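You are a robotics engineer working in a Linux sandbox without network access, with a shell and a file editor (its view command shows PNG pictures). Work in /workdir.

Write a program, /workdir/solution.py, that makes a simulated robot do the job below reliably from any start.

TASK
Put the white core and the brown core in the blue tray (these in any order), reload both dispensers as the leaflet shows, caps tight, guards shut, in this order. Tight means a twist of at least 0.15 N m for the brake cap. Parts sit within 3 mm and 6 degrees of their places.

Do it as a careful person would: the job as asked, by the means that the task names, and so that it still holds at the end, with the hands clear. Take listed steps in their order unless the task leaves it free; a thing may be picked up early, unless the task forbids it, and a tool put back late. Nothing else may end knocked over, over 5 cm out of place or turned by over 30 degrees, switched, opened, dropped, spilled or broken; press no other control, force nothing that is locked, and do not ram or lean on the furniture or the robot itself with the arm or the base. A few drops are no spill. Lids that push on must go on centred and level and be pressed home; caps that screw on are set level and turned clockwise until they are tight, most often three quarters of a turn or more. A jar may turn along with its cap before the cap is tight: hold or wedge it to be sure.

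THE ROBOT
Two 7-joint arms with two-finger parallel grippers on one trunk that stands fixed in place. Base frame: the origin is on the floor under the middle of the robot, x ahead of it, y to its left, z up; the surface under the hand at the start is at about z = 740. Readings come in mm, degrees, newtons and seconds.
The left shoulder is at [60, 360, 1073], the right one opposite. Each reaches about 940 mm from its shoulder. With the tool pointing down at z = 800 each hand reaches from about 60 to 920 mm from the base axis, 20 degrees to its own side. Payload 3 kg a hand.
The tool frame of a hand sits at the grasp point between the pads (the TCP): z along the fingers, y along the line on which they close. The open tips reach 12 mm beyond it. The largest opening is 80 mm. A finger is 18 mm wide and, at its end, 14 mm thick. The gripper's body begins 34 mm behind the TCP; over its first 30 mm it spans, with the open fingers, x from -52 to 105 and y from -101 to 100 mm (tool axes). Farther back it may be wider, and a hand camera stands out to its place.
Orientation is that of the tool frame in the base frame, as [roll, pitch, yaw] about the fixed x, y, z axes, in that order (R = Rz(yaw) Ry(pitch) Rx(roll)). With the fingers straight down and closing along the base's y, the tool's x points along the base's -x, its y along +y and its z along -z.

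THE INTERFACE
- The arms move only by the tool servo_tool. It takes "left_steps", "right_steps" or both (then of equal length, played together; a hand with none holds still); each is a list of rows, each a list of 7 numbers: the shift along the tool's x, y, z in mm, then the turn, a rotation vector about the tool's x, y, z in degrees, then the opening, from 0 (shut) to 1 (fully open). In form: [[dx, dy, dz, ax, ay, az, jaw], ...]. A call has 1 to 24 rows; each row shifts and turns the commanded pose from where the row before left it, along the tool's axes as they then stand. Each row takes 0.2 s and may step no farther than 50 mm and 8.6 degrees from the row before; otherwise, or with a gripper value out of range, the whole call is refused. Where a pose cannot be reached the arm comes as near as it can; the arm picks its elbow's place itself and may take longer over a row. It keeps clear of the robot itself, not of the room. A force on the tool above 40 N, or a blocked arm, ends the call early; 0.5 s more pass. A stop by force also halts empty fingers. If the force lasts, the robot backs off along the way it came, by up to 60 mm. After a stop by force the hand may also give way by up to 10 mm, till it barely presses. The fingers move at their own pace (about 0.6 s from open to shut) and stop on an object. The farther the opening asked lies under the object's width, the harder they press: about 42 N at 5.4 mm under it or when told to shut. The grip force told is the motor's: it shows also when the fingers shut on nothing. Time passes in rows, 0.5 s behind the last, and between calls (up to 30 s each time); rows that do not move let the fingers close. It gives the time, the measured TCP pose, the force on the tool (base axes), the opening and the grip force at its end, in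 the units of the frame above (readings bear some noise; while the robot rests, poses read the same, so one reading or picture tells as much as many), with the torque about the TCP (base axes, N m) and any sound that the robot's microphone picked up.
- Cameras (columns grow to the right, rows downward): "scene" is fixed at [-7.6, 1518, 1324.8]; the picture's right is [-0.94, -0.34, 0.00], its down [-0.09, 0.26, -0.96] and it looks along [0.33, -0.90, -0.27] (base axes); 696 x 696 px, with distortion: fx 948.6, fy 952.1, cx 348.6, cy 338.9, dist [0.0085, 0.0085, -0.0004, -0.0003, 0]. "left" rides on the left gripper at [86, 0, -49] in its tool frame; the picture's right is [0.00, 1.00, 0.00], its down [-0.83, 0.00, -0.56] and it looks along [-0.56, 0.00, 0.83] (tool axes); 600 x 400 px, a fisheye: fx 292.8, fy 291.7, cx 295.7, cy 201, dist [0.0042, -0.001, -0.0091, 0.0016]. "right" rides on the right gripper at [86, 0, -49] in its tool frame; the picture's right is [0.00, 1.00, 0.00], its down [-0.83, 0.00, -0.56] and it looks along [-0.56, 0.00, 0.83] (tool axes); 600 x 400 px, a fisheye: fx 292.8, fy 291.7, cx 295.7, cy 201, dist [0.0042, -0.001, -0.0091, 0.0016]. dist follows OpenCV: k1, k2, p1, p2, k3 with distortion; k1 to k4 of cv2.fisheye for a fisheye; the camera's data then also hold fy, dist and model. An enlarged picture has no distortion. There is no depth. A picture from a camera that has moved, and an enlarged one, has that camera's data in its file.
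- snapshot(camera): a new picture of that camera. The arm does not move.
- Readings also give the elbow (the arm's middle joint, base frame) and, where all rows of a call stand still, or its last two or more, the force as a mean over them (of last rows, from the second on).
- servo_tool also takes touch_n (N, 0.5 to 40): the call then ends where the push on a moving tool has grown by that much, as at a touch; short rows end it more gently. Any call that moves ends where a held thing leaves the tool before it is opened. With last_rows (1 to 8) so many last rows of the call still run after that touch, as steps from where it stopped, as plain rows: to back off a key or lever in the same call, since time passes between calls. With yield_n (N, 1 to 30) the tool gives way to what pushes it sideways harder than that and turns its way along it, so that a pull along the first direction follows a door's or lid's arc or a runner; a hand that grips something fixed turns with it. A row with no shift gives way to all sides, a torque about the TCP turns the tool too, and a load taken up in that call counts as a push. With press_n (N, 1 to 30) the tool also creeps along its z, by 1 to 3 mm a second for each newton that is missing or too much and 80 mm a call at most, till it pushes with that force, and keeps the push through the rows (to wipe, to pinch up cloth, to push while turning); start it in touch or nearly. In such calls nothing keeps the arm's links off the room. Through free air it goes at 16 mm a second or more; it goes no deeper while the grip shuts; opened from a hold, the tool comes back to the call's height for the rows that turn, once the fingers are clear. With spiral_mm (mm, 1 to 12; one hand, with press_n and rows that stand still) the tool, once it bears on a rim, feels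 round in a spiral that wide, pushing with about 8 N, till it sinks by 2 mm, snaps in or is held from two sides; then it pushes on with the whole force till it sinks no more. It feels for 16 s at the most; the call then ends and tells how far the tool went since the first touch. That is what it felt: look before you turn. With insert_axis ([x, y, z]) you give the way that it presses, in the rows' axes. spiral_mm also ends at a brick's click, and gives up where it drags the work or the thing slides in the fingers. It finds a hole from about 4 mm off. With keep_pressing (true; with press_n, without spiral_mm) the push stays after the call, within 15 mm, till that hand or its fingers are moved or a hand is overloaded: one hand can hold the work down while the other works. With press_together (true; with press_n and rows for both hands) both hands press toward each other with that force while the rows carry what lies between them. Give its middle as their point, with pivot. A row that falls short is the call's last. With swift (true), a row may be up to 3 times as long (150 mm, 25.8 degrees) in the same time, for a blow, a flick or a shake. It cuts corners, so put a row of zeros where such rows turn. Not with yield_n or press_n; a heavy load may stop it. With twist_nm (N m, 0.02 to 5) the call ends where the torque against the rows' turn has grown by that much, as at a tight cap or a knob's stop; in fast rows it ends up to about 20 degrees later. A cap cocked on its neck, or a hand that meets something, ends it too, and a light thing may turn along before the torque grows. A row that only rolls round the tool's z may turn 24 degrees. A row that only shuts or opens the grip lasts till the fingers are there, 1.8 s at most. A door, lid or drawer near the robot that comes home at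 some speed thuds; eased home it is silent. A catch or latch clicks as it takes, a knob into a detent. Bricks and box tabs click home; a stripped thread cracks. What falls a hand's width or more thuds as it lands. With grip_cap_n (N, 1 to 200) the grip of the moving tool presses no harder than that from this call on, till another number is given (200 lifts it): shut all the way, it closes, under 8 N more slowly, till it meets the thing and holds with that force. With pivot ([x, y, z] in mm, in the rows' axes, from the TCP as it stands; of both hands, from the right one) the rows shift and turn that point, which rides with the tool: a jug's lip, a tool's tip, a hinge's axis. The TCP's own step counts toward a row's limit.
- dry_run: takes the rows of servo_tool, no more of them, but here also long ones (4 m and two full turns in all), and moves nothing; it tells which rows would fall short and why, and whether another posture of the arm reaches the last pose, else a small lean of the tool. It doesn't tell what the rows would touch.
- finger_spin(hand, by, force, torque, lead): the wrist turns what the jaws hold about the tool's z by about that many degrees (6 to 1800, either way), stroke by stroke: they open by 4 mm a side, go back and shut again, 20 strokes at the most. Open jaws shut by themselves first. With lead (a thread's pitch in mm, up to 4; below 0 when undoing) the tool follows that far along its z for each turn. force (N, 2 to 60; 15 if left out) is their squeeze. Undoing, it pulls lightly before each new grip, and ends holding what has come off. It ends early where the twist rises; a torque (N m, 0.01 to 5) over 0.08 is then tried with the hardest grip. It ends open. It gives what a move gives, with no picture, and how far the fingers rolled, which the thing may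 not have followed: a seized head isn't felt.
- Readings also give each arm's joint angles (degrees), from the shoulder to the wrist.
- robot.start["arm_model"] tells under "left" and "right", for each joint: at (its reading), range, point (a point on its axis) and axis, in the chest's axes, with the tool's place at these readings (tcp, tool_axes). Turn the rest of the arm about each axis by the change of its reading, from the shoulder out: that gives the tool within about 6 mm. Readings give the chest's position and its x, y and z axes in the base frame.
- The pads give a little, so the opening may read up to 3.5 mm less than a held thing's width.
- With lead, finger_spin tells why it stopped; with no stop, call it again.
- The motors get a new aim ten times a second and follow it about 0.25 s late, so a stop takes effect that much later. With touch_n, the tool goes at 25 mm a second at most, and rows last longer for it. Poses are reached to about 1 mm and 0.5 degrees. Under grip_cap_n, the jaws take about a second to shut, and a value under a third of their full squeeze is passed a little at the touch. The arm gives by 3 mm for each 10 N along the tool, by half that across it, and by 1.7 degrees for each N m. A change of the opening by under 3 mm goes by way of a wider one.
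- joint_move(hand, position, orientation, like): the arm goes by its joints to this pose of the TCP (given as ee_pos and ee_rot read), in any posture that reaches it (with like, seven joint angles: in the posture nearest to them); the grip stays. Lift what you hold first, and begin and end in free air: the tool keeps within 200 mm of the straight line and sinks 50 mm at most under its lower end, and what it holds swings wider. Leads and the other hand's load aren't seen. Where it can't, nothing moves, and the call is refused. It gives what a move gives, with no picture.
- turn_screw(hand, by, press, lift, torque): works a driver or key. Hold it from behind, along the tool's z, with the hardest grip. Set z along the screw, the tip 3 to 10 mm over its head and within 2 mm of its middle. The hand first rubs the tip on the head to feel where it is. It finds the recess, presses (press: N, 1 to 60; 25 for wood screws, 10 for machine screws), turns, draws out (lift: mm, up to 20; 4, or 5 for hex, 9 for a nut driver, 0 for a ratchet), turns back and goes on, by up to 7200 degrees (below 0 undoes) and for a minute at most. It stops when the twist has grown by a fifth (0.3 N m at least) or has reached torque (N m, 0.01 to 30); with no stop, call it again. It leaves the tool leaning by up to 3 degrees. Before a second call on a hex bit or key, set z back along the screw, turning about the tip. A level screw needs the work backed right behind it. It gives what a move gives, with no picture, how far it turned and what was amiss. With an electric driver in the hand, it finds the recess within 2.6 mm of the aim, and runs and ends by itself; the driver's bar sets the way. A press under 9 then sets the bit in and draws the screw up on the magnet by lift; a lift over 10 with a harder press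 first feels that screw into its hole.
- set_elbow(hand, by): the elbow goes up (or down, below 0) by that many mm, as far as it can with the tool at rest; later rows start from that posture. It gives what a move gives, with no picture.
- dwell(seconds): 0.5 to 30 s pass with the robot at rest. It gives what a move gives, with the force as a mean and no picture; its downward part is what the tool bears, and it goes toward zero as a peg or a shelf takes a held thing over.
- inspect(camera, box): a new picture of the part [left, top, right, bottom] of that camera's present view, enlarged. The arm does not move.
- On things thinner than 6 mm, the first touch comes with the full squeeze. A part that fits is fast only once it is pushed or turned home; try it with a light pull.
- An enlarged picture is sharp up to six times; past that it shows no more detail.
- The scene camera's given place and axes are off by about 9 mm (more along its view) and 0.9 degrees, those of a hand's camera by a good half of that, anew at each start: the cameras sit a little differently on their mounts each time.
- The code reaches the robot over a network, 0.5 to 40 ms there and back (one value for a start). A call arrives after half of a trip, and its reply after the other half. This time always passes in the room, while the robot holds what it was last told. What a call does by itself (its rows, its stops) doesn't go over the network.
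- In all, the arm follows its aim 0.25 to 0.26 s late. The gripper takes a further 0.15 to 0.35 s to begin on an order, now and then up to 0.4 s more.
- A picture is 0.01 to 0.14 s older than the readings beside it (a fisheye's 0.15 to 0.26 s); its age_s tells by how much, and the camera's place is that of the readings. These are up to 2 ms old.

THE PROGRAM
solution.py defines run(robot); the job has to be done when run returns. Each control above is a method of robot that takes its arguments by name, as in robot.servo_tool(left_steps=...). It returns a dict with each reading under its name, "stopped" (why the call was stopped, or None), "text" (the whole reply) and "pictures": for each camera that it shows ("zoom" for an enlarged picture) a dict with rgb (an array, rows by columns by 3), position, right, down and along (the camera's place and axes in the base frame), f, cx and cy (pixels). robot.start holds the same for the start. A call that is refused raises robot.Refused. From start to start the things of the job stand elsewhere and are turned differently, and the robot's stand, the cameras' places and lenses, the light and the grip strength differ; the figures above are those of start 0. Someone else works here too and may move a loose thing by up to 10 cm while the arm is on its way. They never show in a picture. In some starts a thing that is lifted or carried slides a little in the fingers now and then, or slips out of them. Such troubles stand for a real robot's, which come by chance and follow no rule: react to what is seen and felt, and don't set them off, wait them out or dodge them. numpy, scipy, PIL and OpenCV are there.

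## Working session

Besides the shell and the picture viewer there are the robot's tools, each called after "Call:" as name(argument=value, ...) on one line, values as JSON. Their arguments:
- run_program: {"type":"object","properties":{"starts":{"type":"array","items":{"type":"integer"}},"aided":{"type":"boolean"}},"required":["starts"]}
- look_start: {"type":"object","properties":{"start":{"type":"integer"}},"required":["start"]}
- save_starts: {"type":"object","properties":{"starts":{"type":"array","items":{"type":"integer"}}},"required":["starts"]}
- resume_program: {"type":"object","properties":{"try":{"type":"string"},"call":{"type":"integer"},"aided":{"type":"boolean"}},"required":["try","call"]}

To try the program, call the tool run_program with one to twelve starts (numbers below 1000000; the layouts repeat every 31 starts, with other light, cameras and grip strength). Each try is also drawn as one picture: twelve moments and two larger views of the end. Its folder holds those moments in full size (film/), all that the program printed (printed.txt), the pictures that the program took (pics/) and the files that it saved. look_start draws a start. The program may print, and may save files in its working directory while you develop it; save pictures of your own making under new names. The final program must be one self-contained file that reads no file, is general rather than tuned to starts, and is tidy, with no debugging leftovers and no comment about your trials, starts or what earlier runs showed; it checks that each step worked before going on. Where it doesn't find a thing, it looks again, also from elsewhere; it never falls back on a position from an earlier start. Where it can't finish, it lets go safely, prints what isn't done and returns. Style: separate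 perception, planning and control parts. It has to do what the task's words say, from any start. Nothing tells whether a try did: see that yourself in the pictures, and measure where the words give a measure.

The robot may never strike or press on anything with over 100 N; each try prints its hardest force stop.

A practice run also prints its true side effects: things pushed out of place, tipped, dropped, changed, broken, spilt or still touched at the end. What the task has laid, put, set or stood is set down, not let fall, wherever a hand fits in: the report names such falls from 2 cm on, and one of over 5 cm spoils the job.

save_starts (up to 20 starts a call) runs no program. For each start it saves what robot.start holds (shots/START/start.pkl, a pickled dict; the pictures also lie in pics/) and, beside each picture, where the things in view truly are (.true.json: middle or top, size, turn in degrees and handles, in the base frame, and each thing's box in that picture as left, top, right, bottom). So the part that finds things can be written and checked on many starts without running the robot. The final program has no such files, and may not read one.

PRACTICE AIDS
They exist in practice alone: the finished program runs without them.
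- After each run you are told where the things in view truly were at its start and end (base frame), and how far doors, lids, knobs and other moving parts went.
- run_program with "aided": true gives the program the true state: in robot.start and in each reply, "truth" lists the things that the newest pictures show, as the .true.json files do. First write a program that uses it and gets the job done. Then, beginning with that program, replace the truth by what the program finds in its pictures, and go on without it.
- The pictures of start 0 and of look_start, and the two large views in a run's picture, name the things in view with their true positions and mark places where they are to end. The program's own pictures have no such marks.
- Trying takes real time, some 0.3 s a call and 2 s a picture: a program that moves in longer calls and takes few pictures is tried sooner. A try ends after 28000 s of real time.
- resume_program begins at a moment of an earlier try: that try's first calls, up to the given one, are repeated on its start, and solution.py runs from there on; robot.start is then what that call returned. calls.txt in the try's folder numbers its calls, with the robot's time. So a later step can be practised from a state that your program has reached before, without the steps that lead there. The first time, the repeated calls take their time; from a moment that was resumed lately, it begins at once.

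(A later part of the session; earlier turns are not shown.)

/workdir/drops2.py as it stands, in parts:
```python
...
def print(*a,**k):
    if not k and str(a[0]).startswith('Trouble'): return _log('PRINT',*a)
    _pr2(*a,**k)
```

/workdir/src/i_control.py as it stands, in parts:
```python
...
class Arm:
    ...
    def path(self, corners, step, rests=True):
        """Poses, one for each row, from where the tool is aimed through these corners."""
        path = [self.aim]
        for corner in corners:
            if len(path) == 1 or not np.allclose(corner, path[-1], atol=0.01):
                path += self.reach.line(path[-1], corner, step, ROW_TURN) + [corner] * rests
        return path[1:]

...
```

Call:
run_program(starts=[100,101,102,103,104,105,106,107,108,109,110,111], aided=false)

```text
start 100: the program ran to its end; ended at 864 s after 444 calls; force stops 0; side effects: none; picture: runs/044_start100/film.png
truly, at the start (base frame, mm): white core middle [600.0, 537.0, 770.0], turned 113.0 degrees; scrap tray top [842.0, -268.0, 744.0], turned -86.0 degrees; brown core middle [602.0, -262.0, 770.0], turned -86.0 degrees; orange hand dispenser middle [645.0, 539.0, 770.0], turned -87.0 degrees; pressure roller middle [782.0, 140.0, 770.0], turned -91.0 degrees; yellow refill roll middle [516.0, 27.0, 757.0], turned 92.0 degrees; teal hand dispenser middle [600.0, -217.0, 770.0], turned 4.0 degrees; pressure roller middle [606.0, 79.0, 758.0], turned -102.0 degrees; red refill roll middle [549.0, 195.0, 757.0], turned -104.0 degrees; brake cap middle [805.0, 418.0, 751.0], turned 22.0 degrees; brake cap middle [551.0, 356.0, 751.0], turned -27.0 degrees; orange hand dispenser guard middle [700.0, 459.0, 770.0], turned to 70.0 degrees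 (shut 14.0, open 70.0); teal hand dispenser guard middle [678.0, -160.0, 770.0], turned to 70.0 degrees (shut 14.0, open 70.0); blue tray middle [842.0, -268.0, 755.0], turned -86.0 degrees
truly, at the end (base frame, mm): white core middle [845.0, -315.0, 762.0], turned 125.0 degrees; scrap tray top [842.0, -268.0, 744.0], turned -86.0 degrees; brown core middle [838.0, -220.0, 762.0], turned -39.0 degrees; orange hand dispenser middle [738.0, 255.0, 782.0], turned -91.0 degrees; pressure roller middle [779.0, 69.0, 781.0], turned -160.0 degrees; yellow refill roll middle [692.0, 255.0, 781.0], turned -100.0 degrees; teal hand dispenser middle [737.0, 65.0, 782.0], turned -91.0 degrees; pressure roller middle [779.0, 258.0, 781.0], turned -158.0 degrees; red refill roll middle [693.0, 66.0, 781.0], turned 58.0 degrees; brake cap middle [693.0, 256.0, 810.0], turned 12.0 degrees; brake cap middle [692.0, 66.0, 810.0], turned -37.0 degrees; steel roller middle [560.0, -700.0, 763.0], turned 0.0 degrees; end stop middle [685.0, -560.0, 773.0], turned -90.0 degrees; steel roller middle [610.0, -700.0, 763.0], turned 0.0 degrees; steel roller middle [660.0, -700.0, 763.0], turned 0.0 degrees
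truly, parts that move: orange hand dispenser guard turns from 14 (shut) to 70 (open) degrees: 70 at the start, 6.2 to 71.3 on the way, 6.2 at the end; teal hand dispenser guard turns from 14 (shut) to 70 (open) degrees: 70 at the start, 6.4 to 70.3 on the way, 6.4 at the end
Working on: the white core into the tray
Working on: the brown core into the tray
Working on: the teal dispenser into its nest
Working on: the orange dispenser into its nest
Working on: a roller onto the teal dispenser
Working on: a roller onto the orange dispenser
Working on: the red roll onto the teal dispenser
Working on: the yellow roll onto the orange dispenser
Working on: a cap onto the teal dispenser
Working on: the cap of the teal dispenser tight
Working on: a cap onto the orange dispenser
Working on: the cap of the orange dispenser tight
Working on: the guard of the teal dispenser shut
Working on: the guard of the orange dispenser shut
All done.

start 101: the program ran to its end; ended at 910 s after 471 calls; force stops 0; side effects: none; picture: runs/044_start101/film.png
truly, at the start (base frame, mm): white core middle [551.0, 376.0, 770.0], turned -158.0 degrees; scrap tray top [816.0, -362.0, 744.0], turned -102.0 degrees; brown core middle [573.0, -304.0, 770.0], turned -167.0 degrees; orange hand dispenser middle [550.0, 421.0, 770.0], turned 2.0 degrees; pressure roller middle [762.0, -132.0, 770.0], turned -137.0 degrees; yellow refill roll middle [532.0, -57.0, 757.0], turned 95.0 degrees; teal hand dispenser middle [617.0, -294.0, 770.0], turned -77.0 degrees; pressure roller middle [523.0, -173.0, 772.0], turned -72.0 degrees; red refill roll middle [516.0, 192.0, 757.0], turned -151.0 degrees; brake cap middle [890.0, 306.0, 751.0], turned -3.0 degrees; brake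 cap middle [737.0, 333.0, 751.0], turned 103.0 degrees; teal hand dispenser guard middle [685.0, -363.0, 770.0], turned to 70.0 degrees (shut 14.0, open 70.0); blue tray middle [816.0, -362.0, 755.0], turned -102.0 degrees; leaflet middle [939.0, 8.0, 873.0], turned -90.0 degrees; orange hand dispenser guard middle [630.0, 474.0, 770.0], turned to 70.0 degrees (shut 14.0, open 70.0)
truly, at the end (base frame, mm): white core middle [804.0, -409.0, 762.0], turned 82.0 degrees; scrap tray top [816.0, -362.0, 744.0], turned -102.0 degrees; brown core middle [826.0, -316.0, 762.0], turned -48.0 degrees; orange hand dispenser middle [738.0, 155.0, 782.0], turned -91.0 degrees; pressure roller middle [780.0, -32.0, 781.0], turned 161.0 degrees; yellow refill roll middle [693.0, 155.0, 781.0], turned 94.0 degrees; teal hand dispenser middle [738.0, -35.0, 782.0], turned -91.0 degrees; pressure roller middle [780.0, 158.0, 781.0], turned -34.0 degrees; red refill roll middle [693.0, -34.0, 781.0], turned 10.0 degrees; brake cap middle [693.0, 155.0, 810.0], turned -12.0 degrees; brake cap middle [693.0, -35.0, 810.0], turned 92.0 degrees; end stop middle [685.0, -660.0, 773.0], turned -90.0 degrees
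truly, parts that move: teal hand dispenser guard turns from 14 (shut) to 70 (open) degrees: 70 at the start, 5.5 to 70.5 on the way, 5.5 at the end; orange hand dispenser guard turns from 14 (shut) to 70 (open) degrees: 70 at the start, 6.8 to 71.7 on the way, 6.8 at the end; light switch rocker turns from -7 (shut) to 7 (open) degrees: 7 at the start, 7 to 7 on the way, 7 at the end
Working on: the white core into the tray
Working on: the brown core into the tray
Working on: the teal dispenser into its nest
Working on: the orange dispenser into its nest
Trouble: it slipped out of the fingers
Working on: a roller onto the teal dispenser
Working on: a roller onto the orange dispenser
Working on: the red roll onto the teal dispenser
Working on: the yellow roll onto the orange dispenser
Working on: a cap onto the teal dispenser
Working on: the cap of the teal dispenser tight
Working on: a cap onto the orange dispenser
Working on: the cap of the orange dispenser tight
Working on: the guard of the teal dispenser shut
Trouble: the right arm fell short
Working on: the guard of the orange dispenser shut
All done.

start 102: the program ran to its end; ended at 854 s after 432 calls; force stops 0; side effects: none; picture: runs/044_start102/film.png
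truly, at the start (base frame, mm): white core middle [542.0, 331.0, 770.0], turned 53.0 degrees; scrap tray top [815.0, -398.0, 744.0], turned -98.0 degrees; brown core middle [571.0, -383.0, 770.0], turned -153.0 degrees; orange hand dispenser middle [566.0, 294.0, 770.0], turned -147.0 degrees; pressure roller middle [717.0, 44.0, 770.0], turned 37.0 degrees; yellow refill roll middle [564.0, -124.0, 757.0], turned 54.0 degrees; teal hand dispenser middle [611.0, -362.0, 770.0], turned -63.0 degrees; pressure roller middle [773.0, -35.0, 770.0], turned 20.0 degrees; red refill roll middle [524.0, 73.0, 757.0], turned 118.0 degrees; brake cap middle [897.0, 326.0, 751.0], turned 134.0 degrees; brake cap middle [748.0, 304.0, 751.0], turned 90.0 degrees; orange hand dispenser guard middle [526.0, 206.0, 770.0], turned to 70.0 degrees (shut 14.0, open 70.0); teal hand dispenser guard middle [694.0, -412.0, 770.0], turned to 70.0 degrees (shut 14.0, open 70.0)
truly, at the end (base frame, mm): white core middle [809.0, -446.0, 762.0], turned -97.0 degrees; scrap tray top [815.0, -398.0, 744.0], turned -98.0 degrees; brown core middle [822.0, -350.0, 762.0], turned -51.0 degrees; orange hand dispenser middle [737.0, 105.0, 782.0], turned -90.0 degrees; pressure roller middle [781.0, -81.0, 781.0], turned -24.0 degrees; yellow refill roll middle [692.0, 105.0, 781.0], turned -127.0 degrees; teal hand dispenser middle [739.0, -85.0, 782.0], turned -91.0 degrees; pressure roller middle [779.0, 109.0, 781.0], turned 164.0 degrees; red refill roll middle [694.0, -84.0, 781.0], turned 122.0 degrees; brake cap middle [692.0, 106.0, 810.0], turned 125.0 degrees; brake cap middle [694.0, -85.0, 810.0], turned -112.0 degrees
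truly, parts that move: orange hand dispenser guard turns from 14 (shut) to 70 (open) degrees: 70 at the start, 5.6 to 70.1 on the way, 5.6 at the end; teal hand dispenser guard turns from 14 (shut) to 70 (open) degrees: 70 at the start, 5.9 to 70.6 on the way, 5.9 at the end; light switch rocker turns from -7 (shut) to 7 (open) degrees: 7 at the start, 7 to 7 on the way, 7 at the end
Working on: the white core into the tray
Working on: the brown core into the tray
Working on: the teal dispenser into its nest
Working on: the orange dispenser into its nest
Working on: a roller onto the teal dispenser
Working on: a roller onto the orange dispenser
Working on: the red roll onto the teal dispenser
Working on: the yellow roll onto the orange dispenser
Working on: a cap onto the teal dispenser
Working on: the cap of the teal dispenser tight
Working on: a cap onto the orange dispenser
Working on: the cap of the orange dispenser tight
Working on: the guard of the teal dispenser shut
Working on: the guard of the orange dispenser shut
All done.

start 103: the program ran to its end; ended at 995 s after 517 calls; force stops 0; side effects: none; picture: runs/044_start103/film.png
truly, at the start (base frame, mm): white core middle [554.0, 476.0, 770.0], turned 169.0 degrees; scrap tray top [822.0, -324.0, 744.0], turned -90.0 degrees; brown core middle [651.0, -234.0, 770.0], turned 109.0 degrees; orange hand dispenser middle [577.0, 515.0, 770.0], turned -31.0 degrees; pressure roller middle [607.0, -150.0, 748.0], turned -157.0 degrees; yellow refill roll middle [538.0, 14.0, 757.0], turned 89.0 degrees; teal hand dispenser middle [666.0, -277.0, 770.0], turned -161.0 degrees; pressure roller middle [732.0, -11.0, 770.0], turned -127.0 degrees; red refill roll middle [551.0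, 316.0, 757.0], turned 94.0 degrees; brake cap middle [730.0, 434.0, 751.0], turned -3.0 degrees; brake cap middle [889.0, 391.0, 751.0], turned 79.0 degrees; teal hand dispenser guard middle [605.0, -352.0, 770.0], turned to 70.0 degrees (shut 14.0, open 70.0); orange hand dispenser guard middle [674.0, 516.0, 770.0], turned to 70.0 degrees (shut 14.0, open 70.0)
truly, at the end (base frame, mm): white core middle [822.0, -276.0, 762.0], turned 60.0 degrees; scrap tray top [822.0, -324.0, 744.0], turned -90.0 degrees; brown core middle [822.0, -371.0, 762.0], turned 41.0 degrees; orange hand dispenser middle [738.0, 205.0, 782.0], turned -91.0 degrees; pressure roller middle [779.0, 208.0, 781.0], turned -77.0 degrees; yellow refill roll middle [693.0, 205.0, 781.0], turned -92.0 degrees; teal hand dispenser middle [738.0, 14.0, 782.0], turned -91.0 degrees; pressure roller middle [780.0, 18.0, 781.0], turned 167.0 degrees; red refill roll middle [692.0, 14.0, 781.0], turned -125.0 degrees; brake cap middle [693.0, 15.0, 810.0], turned -13.0 degrees; brake cap middle [693.0, 205.0, 810.0], turned 70.0 degrees; end stop middle [685.0, -610.0, 773.0], turned -90.0 degrees; steel roller middle [560.0, -750.0, 763.0], turned 0.0 degrees; steel roller middle [610.0, -750.0, 763.0], turned 0.0 degrees
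truly, parts that move: teal hand dispenser guard turns from 14 (shut) to 70 (open) degrees: 70 at the start, 5.7 to 70.1 on the way, 5.7 at the end; orange hand dispenser guard turns from 14 (shut) to 70 (open) degrees: 70 at the start, 5.3 to 74.2 on the way, 5.3 at the end; light switch rocker turns from -7 (shut) to 7 (open) degrees: 7 at the start, 7 to 7 on the way, 7 at the end
Working on: the white core into the tray
Working on: the brown core into the tray
Working on: the teal dispenser into its nest
Working on: the orange dispenser into its nest
Trouble: it slipped out of the fingers
Working on: a roller onto the teal dispenser
Working on: a roller onto the orange dispenser
Working on: the red roll onto the teal dispenser
Working on: the yellow roll onto the orange dispenser
Working on: a cap onto the teal dispenser
Trouble: things are not where they were
Working on: the cap of the teal dispenser tight
Working on: a cap onto the orange dispenser
Working on: the cap of the orange dispenser tight
Working on: the guard of the teal dispenser shut
Working on: the guard of the orange dispenser shut
All done.

start 104: the program ran to its end; ended at 889 s after 457 calls; force stops 0; side effects: none; picture: runs/044_start104/film.png
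truly, at the start (base frame, mm): white core middle [599.0, 381.0, 770.0], turned 21.0 degrees; scrap tray top [783.0, -399.0, 744.0], turned -93.0 degrees; brown core middle [543.0, -368.0, 770.0], turned 167.0 degrees; orange hand dispenser middle [600.0, 336.0, 770.0], turned -179.0 degrees; pressure roller middle [755.0, -9.0, 770.0], turned -86.0 degrees; yellow refill roll middle [460.0, -89.0, 757.0], turned 160.0 degrees; teal hand dispenser middle [587.0, -378.0, 770.0], turned -103.0 degrees; pressure roller middle [721.0, -43.0, 770.0], turned 95.0 degrees; red refill roll middle [502.0, 85.0, 757.0], turned -153.0 degrees; brake cap middle [806.0, 277.0, 751.0], turned 139.0 degrees; brake cap middle [483.0, 375.0, 751.0], turned -87.0 degrees; orange hand dispenser guard middle [519.0, 283.0, 770.0], turned to 70.0 degrees (shut 14.0, open 70.0); teal hand dispenser guard middle [618.0, -470.0, 770.0], turned to 70.0 degrees (shut 14.0, open 70.0); leaflet middle [897.0, -18.0, 873.0], turned -90.0 degrees; blue tray middle [783.0, -399.0, 755.0], turned -93.0 degrees
truly, at the end (base frame, mm): white core middle [785.0, -351.0, 762.0], turned -146.0 degrees; scrap tray top [783.0, -399.0, 744.0], turned -93.0 degrees; brown core middle [781.0, -448.0, 762.0], turned 145.0 degrees; orange hand dispenser middle [688.0, 105.0, 782.0], turned -91.0 degrees; pressure roller middle [729.0, 108.0, 781.0], turned -147.0 degrees; yellow refill roll middle [642.0, 105.0, 781.0], turned -14.0 degrees; teal hand dispenser middle [688.0, -85.0, 782.0], turned -91.0 degrees; pressure roller middle [730.0, -81.0, 781.0], turned -175.0 degrees; red refill roll middle [643.0, -84.0, 781.0], turned -153.0 degrees; brake cap middle [643.0, -84.0, 810.0], turned 129.0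 degrees; brake cap middle [643.0, 105.0, 810.0], turned -98.0 degrees; end stop middle [635.0, -710.0, 773.0], turned -90.0 degrees
truly, parts that move: orange hand dispenser guard turns from 14 (shut) to 70 (open) degrees: 70 at the start, 6.7 to 80.2 on the way, 6.7 at the end; teal hand dispenser guard turns from 14 (shut) to 70 (open) degrees: 70 at the start, 6.6 to 70.6 on the way, 6.6 at the end; light switch rocker turns from -7 (shut) to 7 (open) degrees: 7 at the start, 7 to 7 on the way, 7 at the end; door lever turns from 0 (shut) to 40 (open) degrees: -0 at the start, -0 to -0 on the way, -0 at the end
Working on: the white core into the tray
Working on: the brown core into the tray
Working on: the teal dispenser into its nest
Working on: the orange dispenser into its nest
Working on: a roller onto the teal dispenser
Working on: a roller onto the orange dispenser
Working on: the red roll onto the teal dispenser
Working on: the yellow roll onto the orange dispenser
Working on: a cap onto the teal dispenser
Working on: the cap of the teal dispenser tight
Working on: a cap onto the orange dispenser
Working on: the cap of the orange dispenser tight
Working on: the guard of the teal dispenser shut
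Working on: the guard of the orange dispenser shut
All done.

start 105: the program ran to its end; ended at 921 s after 479 calls; force stops 0; side effects: none; picture: runs/044_start105/film.png
truly, at the start (base frame, mm): white core middle [538.0, 416.0, 770.0], turned 120.0 degrees; scrap tray top [812.0, -282.0, 744.0], turned -78.0 degrees; brown core middle [578.0, -253.0, 770.0], turned 154.0 degrees; orange hand dispenser middle [583.0, 424.0, 770.0], turned -80.0 degrees; pressure roller middle [734.0, 53.0, 770.0], turned -33.0 degrees; yellow refill roll middle [568.0, 31.0, 757.0], turned -94.0 degrees; teal hand dispenser middle [618.0, -273.0, 770.0], turned -116.0 degrees; pressure roller middle [787.0, -47.0, 770.0], turned -102.0 degrees; red refill roll middle [541.0, 240.0, 757.0], turned 60.0 degrees; brake cap middle [893.0, 494.0, 751.0], turned 166.0 degrees; brake cap middle [779.0, 409.0, 751.0], turned 92.0 degrees; orange hand dispenser guard middle [647.0, 352.0, 770.0], turned to 70.0 degrees (shut 14.0, open 70.0); teal hand dispenser guard middle [628.0, -369.0, 770.0], turned to 70.0 degrees (shut 14.0, open 70.0); blue tray middle [812.0, -282.0, 755.0], turned -78.0 degrees
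truly, at the end (base frame, mm): white core middle [802.0, -237.0, 762.0], turned -131.0 degrees; scrap tray top [812.0, -282.0, 744.0], turned -78.0 degrees; brown core middle [820.0, -331.0, 762.0], turned 56.0 degrees; orange hand dispenser middle [737.0, 205.0, 782.0], turned -91.0 degrees; pressure roller middle [779.0, 208.0, 781.0], turned -85.0 degrees; yellow refill roll middle [693.0, 206.0, 781.0], turned 74.0 degrees; teal hand dispenser middle [737.0, 15.0, 782.0], turned -91.0 degrees; pressure roller middle [779.0, 18.0, 781.0], turned -168.0 degrees; red refill roll middle [692.0, 15.0, 781.0], turned 61.0 degrees; brake cap middle [692.0, 206.0, 810.0], turned 167.0 degrees; brake cap middle [692.0, 16.0, 810.0], turned 81.0 degrees; steel roller middle [560.0, -750.0, 763.0], turned 0.0 degrees; end stop middle [685.0, -610.0, 773.0], turned -90.0 degrees; steel roller middle [610.0, -750.0, 763.0], turned 0.0 degrees
truly, parts that move: orange hand dispenser guard turns from 14 (shut) to 70 (open) degrees: 70 at the start, 4.9 to 70 on the way, 4.9 at the end; teal hand dispenser guard turns from 14 (shut) to 70 (open) degrees: 70 at the start, 5.5 to 70.3 on the way, 5.5 at the end; light switch rocker turns from -7 (shut) to 7 (open) degrees: 7 at the start, 7 to 7 on the way, 7 at the end
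Working on: the white core into the tray
Working on: the brown core into the tray
Working on: the teal dispenser into its nest
Working on: the orange dispenser into its nest
Working on: a roller onto the teal dispenser
Working on: a roller onto the orange dispenser
Working on: the red roll onto the teal dispenser
Working on: the yellow roll onto the orange dispenser
Working on: a cap onto the teal dispenser
Working on: the cap of the teal dispenser tight
Working on: a cap onto the orange dispenser
Working on: the cap of the orange dispenser tight
Working on: the guard of the teal dispenser shut
Working on: the guard of the orange dispenser shut
All done.

start 106: the program ran to its end; ended at 871 s after 449 calls; force stops 0; side effects: none; picture: runs/044_start106/film.png
truly, at the start (base frame, mm): white core middle [443.0, 300.0, 770.0], turned 168.0 degrees; scrap tray top [699.0, -398.0, 744.0], turned -121.0 degrees; brown core middle [380.0, -361.0, 770.0], turned -168.0 degrees; orange hand dispenser middle [466.0, 338.0, 770.0], turned -32.0 degrees; pressure roller middle [312.0, 63.0, 758.0], turned 10.0 degrees; yellow refill roll middle [390.0, -96.0, 757.0], turned -94.0 degrees; teal hand dispenser middle [424.0, -352.0, 770.0], turned -78.0 degrees; pressure roller middle [474.0, -210.0, 758.0], turned -30.0 degrees; red refill roll middle [426.0, 95.0, 757.0], turned -105.0 degrees; brake cap middle [672.0, 399.0, 751.0], turned 62.0 degrees; brake cap middle [660.0, 259.0, 751.0], turned -21.0 degrees; orange hand dispenser guard middle [563.0, 339.0, 770.0], turned to 70.0 degrees (shut 14.0, open 70.0); teal hand dispenser guard middle [491.0, -422.0, 770.0], turned to 70.0 degrees (shut 14.0, open 70.0); light switch rocker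 middle [883.0, 350.0, 1193.0], turned to 7.0 degrees (shut -7.0, open 7.0); leaflet middle [794.0, -30.0, 873.0], turned -90.0 degrees; blue tray middle [699.0, -398.0, 755.0], turned -121.0 degrees
truly, at the end (base frame, mm): white core middle [674.0, -438.0, 762.0], turned -142.0 degrees; scrap tray top [699.0, -398.0, 744.0], turned -121.0 degrees; brown core middle [725.0, -356.0, 762.0], turned -67.0 degrees; orange hand dispenser middle [588.0, 105.0, 782.0], turned -91.0 degrees; pressure roller middle [630.0, 108.0, 781.0], turned 90.0 degrees; yellow refill roll middle [542.0, 105.0, 781.0], turned -70.0 degrees; teal hand dispenser middle [588.0, -85.0, 782.0], turned -90.0 degrees; pressure roller middle [631.0, -82.0, 781.0], turned 93.0 degrees; red refill roll middle [543.0, -86.0, 781.0], turned -103.0 degrees; brake cap middle [543.0, 105.0, 810.0], turned 53.0 degrees; brake cap middle [543.0, -85.0, 810.0], turned -15.0 degrees; end stop middle [535.0, -710.0, 773.0], turned -90.0 degrees; blue tray middle [699.0, -398.0, 755.0], turned -121.0 degrees
truly, parts that move: orange hand dispenser guard turns from 14 (shut) to 70 (open) degrees: 70 at the start, 7.3 to 71.1 on the way, 7.3 at the end; teal hand dispenser guard turns from 14 (shut) to 70 (open) degrees: 70 at the start, 7.3 to 70.4 on the way, 7.3 at the end; light switch rocker turns from -7 (shut) to 7 (open) degrees: 7 at the start, 7 to 7 on the way, 7 at the end
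Working on: the white core into the tray
Working on: the brown core into the tray
Working on: the teal dispenser into its nest
Working on: the orange dispenser into its nest
Working on: a roller onto the teal dispenser
Working on: a roller onto the orange dispenser
Working on: the red roll onto the teal dispenser
Working on: the yellow roll onto the orange dispenser
Working on: a cap onto the teal dispenser
Working on: the cap of the teal dispenser tight
Working on: a cap onto the orange dispenser
Trouble: the fingers did not shut on it
Working on: the cap of the orange dispenser tight
Working on: the guard of the teal dispenser shut
Working on: the guard of the orange dispenser shut
All done.

start 107: the program ran to its end; ended at 878 s after 448 calls; force stops 0; side effects: none; picture: runs/044_start107/film.png
truly, at the start (base frame, mm): white core middle [453.0, 280.0, 770.0], turned -173.0 degrees; scrap tray top [797.0, -420.0, 744.0], turned -96.0 degrees; brown core middle [531.0, -327.0, 770.0], turned -169.0 degrees; orange hand dispenser middle [463.0, 324.0, 770.0], turned -13.0 degrees; pressure roller middle [566.0, 4.0, 758.0], turned -120.0 degrees; yellow refill roll middle [490.0, -89.0, 757.0], turned -87.0 degrees; teal hand dispenser middle [575.0, -319.0, 770.0], turned -79.0 degrees; pressure roller middle [701.0, -105.0, 770.0], turned 114.0 degrees; red refill roll middle [490.0, 127.0, 757.0], turned 172.0 degrees; brake cap middle [869.0, 347.0, 751.0], turned 155.0 degrees; brake cap middle [731.0, 306.0, 751.0], turned 114.0 degrees; teal hand dispenser guard middle [641.0, -390.0, 770.0], turned to 70.0 degrees (shut 14.0, open 70.0); orange hand dispenser guard middle [554.0, 356.0, 770.0], turned to 70.0 degrees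 (shut 14.0, open 70.0)
truly, at the end (base frame, mm): white core middle [799.0, -372.0, 762.0], turned 65.0 degrees; scrap tray top [797.0, -420.0, 744.0], turned -96.0 degrees; brown core middle [790.0, -466.0, 762.0], turned 134.0 degrees; orange hand dispenser middle [688.0, 105.0, 782.0], turned -91.0 degrees; pressure roller middle [730.0, 108.0, 781.0], turned -171.0 degrees; yellow refill roll middle [642.0, 105.0, 781.0], turned -38.0 degrees; teal hand dispenser middle [688.0, -85.0, 782.0], turned -90.0 degrees; pressure roller middle [729.0, -81.0, 781.0], turned -154.0 degrees; red refill roll middle [643.0, -84.0, 781.0], turned -28.0 degrees; brake cap middle [643.0, 105.0, 810.0], turned 145.0 degrees; brake cap middle [643.0, -85.0, 810.0], turned 102.0 degrees; end stop middle [635.0, -710.0, 773.0], turned -90.0 degrees
truly, parts that move: teal hand dispenser guard turns from 14 (shut) to 70 (open) degrees: 70 at the start, 6.8 to 72 on the way, 6.8 at the end; orange hand dispenser guard turns from 14 (shut) to 70 (open) degrees: 70 at the start, 6 to 72.6 on the way, 6 at the end; light switch rocker turns from -7 (shut) to 7 (open) degrees: 7 at the start, 7 to 7 on the way, 7 at the end
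Working on: the white core into the tray
Working on: the brown core into the tray
Working on: the teal dispenser into its nest
Trouble: it slipped out of the fingers
Working on: the orange dispenser into its nest
Working on: a roller onto the teal dispenser
Working on: a roller onto the orange dispenser
Trouble: it slipped out of the fingers
Working on: the red roll onto the teal dispenser
Working on: the yellow roll onto the orange dispenser
Working on: a cap onto the teal dispenser
Working on: the cap of the teal dispenser tight
Working on: a cap onto the orange dispenser
Working on: the cap of the orange dispenser tight
Working on: the guard of the teal dispenser shut
Working on: the guard of the orange dispenser shut
All done.

start 108: the program ran to its end; ended at 941 s after 490 calls; force stops 0; side effects: none; picture: runs/044_start108/film.png
truly, at the start (base frame, mm): white core middle [624.0, 324.0, 770.0], turned -152.0 degrees; scrap tray top [823.0, -398.0, 744.0], turned -80.0 degrees; brown core middle [576.0, -358.0, 770.0], turned -170.0 degrees; orange hand dispenser middle [618.0, 368.0, 770.0], turned 8.0 degrees; pressure roller middle [749.0, 47.0, 770.0], turned 116.0 degrees; yellow refill roll middle [533.0, -96.0, 757.0], turned 43.0 degrees; teal hand dispenser middle [620.0, -350.0, 770.0], turned -80.0 degrees; pressure roller middle [762.0, -124.0, 770.0], turned -130.0 degrees; red refill roll middle [545.0, 114.0, 757.0], turned 81.0 degrees; brake cap middle [861.0, 417.0, 751.0], turned -38.0 degrees; brake cap middle [825.0, 262.0, 751.0], turned -170.0 degrees; orange hand dispenser guard middle [692.0, 430.0, 770.0], turned to 70.0 degrees (shut 14.0, open 70.0); teal hand dispenser guard middle [685.0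, -422.0, 770.0], turned to 70.0 degrees (shut 14.0, open 70.0); blue tray middle [823.0, -398.0, 755.0], turned -80.0 degrees
truly, at the end (base frame, mm): white core middle [815.0, -351.0, 762.0], turned 70.0 degrees; scrap tray top [823.0, -398.0, 744.0], turned -80.0 degrees; brown core middle [832.0, -445.0, 762.0], turned -136.0 degrees; orange hand dispenser middle [738.0, 105.0, 782.0], turned -90.0 degrees; pressure roller middle [780.0, -81.0, 781.0], turned 53.0 degrees; yellow refill roll middle [693.0, 105.0, 781.0], turned 37.0 degrees; teal hand dispenser middle [737.0, -85.0, 782.0], turned -91.0 degrees; pressure roller middle [780.0, 109.0, 781.0], turned 170.0 degrees; red refill roll middle [693.0, -84.0, 781.0], turned 93.0 degrees; brake cap middle [693.0, 105.0, 810.0], turned -48.0 degrees; brake cap middle [692.0, -85.0, 810.0], turned -179.0 degrees
truly, parts that move: orange hand dispenser guard turns from 14 (shut) to 70 (open) degrees: 70 at the start, 6.7 to 71.7 on the way, 6.7 at the end; teal hand dispenser guard turns from 14 (shut) to 70 (open) degrees: 70 at the start, 6.4 to 70.2 on the way, 6.4 at the end
Working on: the white core into the tray
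Working on: the brown core into the tray
Working on: the teal dispenser into its nest
Working on: the orange dispenser into its nest
Working on: a roller onto the teal dispenser
Working on: a roller onto the orange dispenser
Working on: the red roll onto the teal dispenser
Working on: the yellow roll onto the orange dispenser
Working on: a cap onto the teal dispenser
Working on: the cap of the teal dispenser tight
Working on: a cap onto the orange dispenser
Working on: the cap of the orange dispenser tight
Working on: the guard of the teal dispenser shut
Working on: the guard of the orange dispenser shut
All done.

start 109: the program ran to its end; ended at 950 s after 507 calls; force stops 0; side effects: none; picture: runs/044_start109/film.png
truly, at the start (base frame, mm): white core middle [459.0, 355.0, 770.0], turned -144.0 degrees; scrap tray top [824.0, -354.0, 744.0], turned -95.0 degrees; brown core middle [548.0, -291.0, 770.0], turned 132.0 degrees; orange hand dispenser middle [446.0, 398.0, 770.0], turned 16.0 degrees; pressure roller middle [634.0, 17.0, 770.0], turned -173.0 degrees; yellow refill roll middle [468.0, 16.0, 757.0], turned -134.0 degrees; teal hand dispenser middle [578.0, -325.0, 770.0], turned -138.0 degrees; pressure roller middle [693.0, -85.0, 770.0], turned 25.0 degrees; red refill roll middle [496.0, 185.0, 757.0], turned -8.0 degrees; brake cap middle [749.0, 456.0, 751.0], turned 16.0 degrees; brake cap middle [804.0, 304.0, 751.0], turned 83.0 degrees; orange hand dispenser guard middle [511.0, 470.0, 770.0], turned to 70.0 degrees (shut 14.0, open 70.0); leaflet middle [894.0, 20.0, 873.0], turned -90.0 degrees; teal hand dispenser guard middle [551.0, -418.0, 770.0], turned to 70.0 degrees (shut 14.0, open 70.0);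 blue tray middle [824.0, -354.0, 755.0], turned -95.0 degrees
truly, at the end (base frame, mm): white core middle [819.0, -402.0, 762.0], turned 80.0 degrees; scrap tray top [824.0, -354.0, 744.0], turned -95.0 degrees; brown core middle [829.0, -308.0, 762.0], turned -35.0 degrees; orange hand dispenser middle [688.0, 155.0, 782.0], turned -91.0 degrees; pressure roller middle [730.0, 158.0, 781.0], turned -81.0 degrees; yellow refill roll middle [643.0, 155.0, 781.0], turned 51.0 degrees; teal hand dispenser middle [688.0, -36.0, 782.0], turned -91.0 degrees; pressure roller middle [729.0, -32.0, 781.0], turned 122.0 degrees; red refill roll middle [643.0, -35.0, 781.0], turned -34.0 degrees; brake cap middle [643.0, 155.0, 810.0], turned 9.0 degrees; brake cap middle [643.0, -35.0, 810.0], turned 73.0 degrees; end stop middle [635.0, -660.0, 773.0], turned -90.0 degrees; steel roller middle [510.0, -800.0, 763.0], turned 0.0 degrees
truly, parts that move: orange hand dispenser guard turns from 14 (shut) to 70 (open) degrees: 70 at the start, 7 to 73.3 on the way, 7 at the end; teal hand dispenser guard turns from 14 (shut) to 70 (open) degrees: 70 at the start, 7.1 to 70.9 on the way, 7.1 at the end; door lever turns from 0 (shut) to 40 (open) degrees: -0 at the start, -0 to -0 on the way, -0 at the end
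Working on: the white core into the tray
Working on: the brown core into the tray
Working on: the teal dispenser into its nest
Trouble: it slipped out of the fingers
Trouble: it slipped out of the fingers
Trouble: it slipped out of the fingers
Working on: the orange dispenser into its nest
Working on: a roller onto the teal dispenser
Working on: a roller onto the orange dispenser
Working on: the red roll onto the teal dispenser
Working on: the yellow roll onto the orange dispenser
Working on: a cap onto the teal dispenser
Working on: the cap of the teal dispenser tight
Working on: a cap onto the orange dispenser
Trouble: the fingers did not shut on it
Working on: the cap of the orange dispenser tight
Working on: the guard of the teal dispenser shut
Working on: the guard of the orange dispenser shut
All done.

start 110: the program ran to its end; ended at 909 s after 460 calls; force stops 0; side effects: none; picture: runs/044_start110/film.png
truly, at the start (base frame, mm): white core middle [603.0, 339.0, 770.0], turned -139.0 degrees; scrap tray top [894.0, -356.0, 744.0], turned -58.0 degrees; brown core middle [702.0, -367.0, 770.0], turned -37.0 degrees; orange hand dispenser middle [587.0, 381.0, 770.0], turned 21.0 degrees; pressure roller middle [799.0, 155.0, 770.0], turned -63.0 degrees; yellow refill roll middle [595.0, -55.0, 757.0], turned 92.0 degrees; teal hand dispenser middle [666.0, -339.0, 770.0], turned 53.0 degrees; pressure roller middle [780.0, 15.0, 770.0], turned 89.0 degrees; red refill roll middle [584.0, 103.0, 757.0], turned -21.0 degrees; brake cap middle [744.0, 425.0, 751.0], turned 42.0 degrees; brake cap middle [890.0, 297.0, 751.0], turned 176.0 degrees; teal hand dispenser guard middle [675.0, -243.0, 770.0], turned to 70.0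 degrees (shut 14.0, open 70.0); orange hand dispenser guard middle [645.0, 458.0, 770.0], turned to 70.0 degrees (shut 14.0, open 70.0); blue tray middle [894.0, -356.0, 755.0], turned -58.0 degrees
truly, at the end (base frame, mm): white core middle [869.0, -315.0, 762.0], turned 74.0 degrees; scrap tray top [894.0, -356.0, 744.0], turned -58.0 degrees; brown core middle [918.0, -397.0, 762.0], turned -6.0 degrees; orange hand dispenser middle [787.0, 156.0, 782.0], turned -90.0 degrees; pressure roller middle [830.0, -32.0, 781.0], turned 171.0 degrees; yellow refill roll middle [742.0, 156.0, 781.0], turned 93.0 degrees; teal hand dispenser middle [788.0, -35.0, 782.0], turned -91.0 degrees; pressure roller middle [829.0, 160.0, 781.0], turned 29.0 degrees; red refill roll middle [743.0, -34.0, 781.0], turned -22.0 degrees; brake cap middle [742.0, 156.0, 810.0], turned 29.0 degrees; brake cap middle [743.0, -34.0, 810.0], turned 166.0 degrees
truly, parts that move: teal hand dispenser guard turns from 14 (shut) to 70 (open) degrees: 70 at the start, 5.9 to 70 on the way, 5.9 at the end; orange hand dispenser guard turns from 14 (shut) to 70 (open) degrees: 70 at the start, 5.4 to 73.3 on the way, 5.5 at the end; light switch rocker turns from -7 (shut) to 7 (open) degrees: 7 at the start, 7 to 7 on the way, 7 at the end
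Working on: the white core into the tray
Working on: the brown core into the tray
Working on: the teal dispenser into its nest
Working on: the orange dispenser into its nest
Working on: a roller onto the teal dispenser
Working on: a roller onto the orange dispenser
Working on: the red roll onto the teal dispenser
Working on: the yellow roll onto the orange dispenser
Working on: a cap onto the teal dispenser
Working on: the cap of the teal dispenser tight
Working on: a cap onto the orange dispenser
Working on: the cap of the orange dispenser tight
Working on: the guard of the teal dispenser shut
Working on: the guard of the orange dispenser shut
All done.

start 111: the program ran to its end; ended at 881 s after 466 calls; force stops 0; side effects: none; picture: runs/044_start111/film.png
truly, at the start (base frame, mm): white core middle [412.0, 294.0, 770.0], turned -176.0 degrees; scrap tray top [648.0, -390.0, 744.0], turned -123.0 degrees; brown core middle [402.0, -312.0, 770.0], turned 120.0 degrees; orange hand dispenser middle [424.0, 338.0, 770.0], turned -16.0 degrees; pressure roller middle [514.0, -101.0, 770.0], turned -35.0 degrees; yellow refill roll middle [398.0, -50.0, 757.0], turned 81.0 degrees; teal hand dispenser middle [424.0, -351.0, 770.0], turned -150.0 degrees; pressure roller middle [588.0, 11.0, 770.0], turned 40.0 degrees; red refill roll middle [390.0, 130.0, 757.0], turned -79.0 degrees; brake cap middle [693.0, 386.0, 751.0], turned -60.0 degrees; brake cap middle [695.0, 246.0, 751.0], turned 101.0 degrees; leaflet middle [794.0, -30.0, 873.0], turned -90.0 degrees; orange hand dispenser guard middle [517.0, 365.0, 770.0], turned to 70.0 degrees (shut 14.0, open 70.0); blue tray middle [648.0, -390.0, 755.0], turned -123.0 degrees
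truly, at the end (base frame, mm): white core middle [622.0, -430.0, 762.0], turned -145.0 degrees; scrap tray top [648.0, -390.0, 744.0], turned -123.0 degrees; brown core middle [673.0, -350.0, 762.0], turned -10.0 degrees; orange hand dispenser middle [587.0, 104.0, 782.0], turned -90.0 degrees; pressure roller middle [629.0, 108.0, 781.0], turned 80.0 degrees; yellow refill roll middle [542.0, 104.0, 781.0], turned 112.0 degrees; teal hand dispenser middle [588.0, -85.0, 782.0], turned -91.0 degrees; pressure roller middle [630.0, -82.0, 781.0], turned -20.0 degrees; red refill roll middle [543.0, -83.0, 781.0], turned 142.0 degrees; brake cap middle [542.0, 104.0, 810.0], turned -70.0 degrees; brake cap middle [543.0, -84.0, 810.0], turned -151.0 degrees; end stop middle [535.0, -710.0, 773.0], turned -90.0 degrees; blue tray middle [648.0, -390.0, 755.0], turned -123.0 degrees
truly, parts that move: orange hand dispenser guard turns from 14 (shut) to 70 (open) degrees: 70 at the start, 6.9 to 71.3 on the way, 6.9 at the end; teal hand dispenser guard turns from 14 (shut) to 70 (open) degrees: 70 at the start, 6.4 to 70.2 on the way, 6.4 at the end
Working on: the white core into the tray
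Working on: the brown core into the tray
Working on: the teal dispenser into its nest
Working on: the orange dispenser into its nest
Working on: a roller onto the teal dispenser
Working on: a roller onto the orange dispenser
Working on: the red roll onto the teal dispenser
Working on: the yellow roll onto the orange dispenser
Working on: a cap onto the teal dispenser
Working on: the cap of the teal dispenser tight
Working on: a cap onto the orange dispenser
Working on: the cap of the orange dispenser tight
Working on: the guard of the teal dispenser shut
Working on: the guard of the orange dispenser shut
All done.
```

```bash
cd /workdir && cat src/*.py | cmp - solution.py && ls runs/044_start109 runs/044_start109/film && ls runs/044_start109/pics | head -6 && ls runs/044_start109/pics | wc -l && head -5 runs/044_start109/calls.txt && python -c "
import cv2
print(cv2.imread('runs/044_start109/film.png').shape)"
```

```text
runs/044_start109:
calls.txt
film
film.png
pics
printed.txt
solution.py

runs/044_start109/film:
00_0s.png
01_42s.png
02_67s.png
03_136s.png
04_174s.png
05_243s.png
06_303s.png
07_419s.png
08_518s.png
09_720s.png
10_844s.png
11_950s.png
000_left.json
000_left.png
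000_right.json
000_right.png
000_scene.json
000_scene.png
154
1 1.5 s servo_tool
2 2.5 s dwell
3 2.5 s snapshot
4 3.9 s servo_tool
5 4.9 s dwell
(1000, 1280, 3)
```

View /workdir/runs/044_start109/film.png

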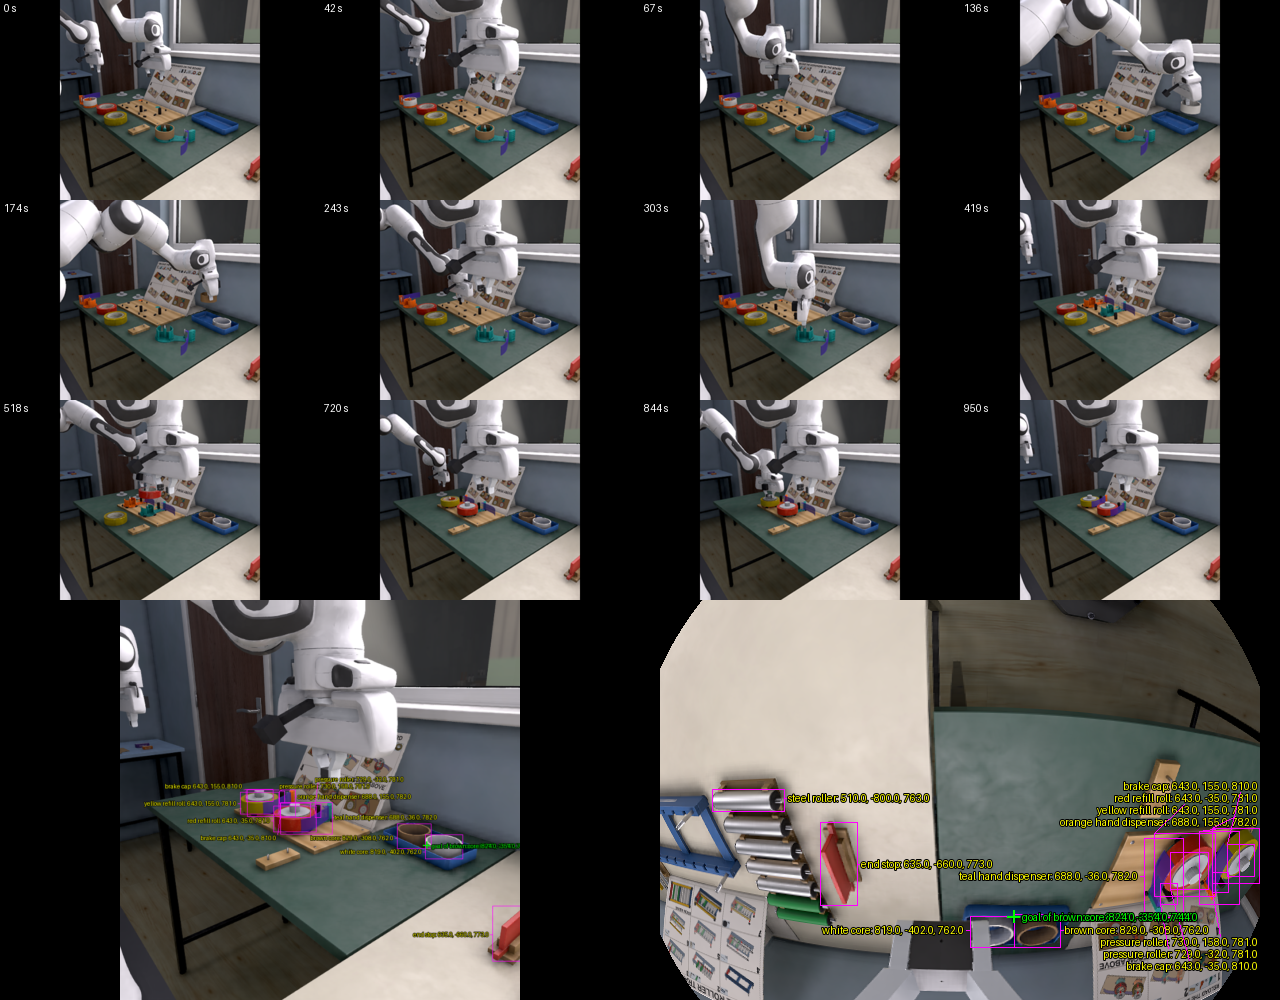

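```bash
cd /workdir && cat > t71.py <<'E'
import glob,cv2,numpy as np,json,os
def pics(run): return sorted(f for f in glob.glob(f'runs/{run}/pics/*.png') if not os.path.basename(f).startswith('000'))
def tile(f,label,size=(420,280)):
    im=cv2.resize(cv2.imread(f),size,interpolation=cv2.INTER_AREA); cv2.putText(im,label,(4,18),0,0.6,(0,255,255),2); return im
ims=[tile(pics(f'044_start{n}')[-1],str(n)) for n in range(100,112)]
cv2.imwrite('v/ends.png',np.vstack([np.hstack(ims[i:i+3]) for i in range(0,12,3)]))
P=pics('044_start109'); print(len(P),[os.path.basename(p) for p in P[22:50]])
ims=[tile(p,os.path.basename(p)[:-4],(315,210)) for p in P[24:48]]
cv2.imwrite('v/slips.png',np.vstack([np.hstack(ims[i:i+4]) for i in range(0,24,4)]))
E
python t71.py; grep -n snapshot runs/044_start109/calls.txt | sed -n 24,48p | cut -d: -f2 | tr '\n' ';'
```

```text
74 ['110_right.png', '120_right.png', '126_left.png', '139_left.png', '142_left.png', '146_left.png', '149_left.png', '158_left.png', '168_left.png', '173_right.png', '180_right.png', '187_right.png', '190_right.png', '193_right.png', '197_right.png', '207_right.png', '210_right.png', '213_right.png', '217_right.png', '225_right.png', '236_right.png', '242_left.png', '251_left.png', '268_left.png', '274_right.png', '282_right.png', '294_right.png', '299_left.png']
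99 189.0 s snapshot;104 201.7 s snapshot;115 219.7 s snapshot;118 224.8 s snapshot;121 229.9 s snapshot;124 235.4 s snapshot;132 245.9 s snapshot;141 258.7 s snapshot;145 269.3 s snapshot;152 278.6 s snapshot;158 288.0 s snapshot;161 293.1 s snapshot;164 298.3 s snapshot;167 303.6 s snapshot;176 320.7 s snapshot;179 325.9 s snapshot;182 331.1 s snapshot;185 338.7 s snapshot;193 350.7 s snapshot;203 366.3 s snapshot;208 377.3 s snapshot;217 391.5 s snapshot;233 412.3 s snapshot;238 424.7 s snapshot;246 437.3 s snapshot;
```

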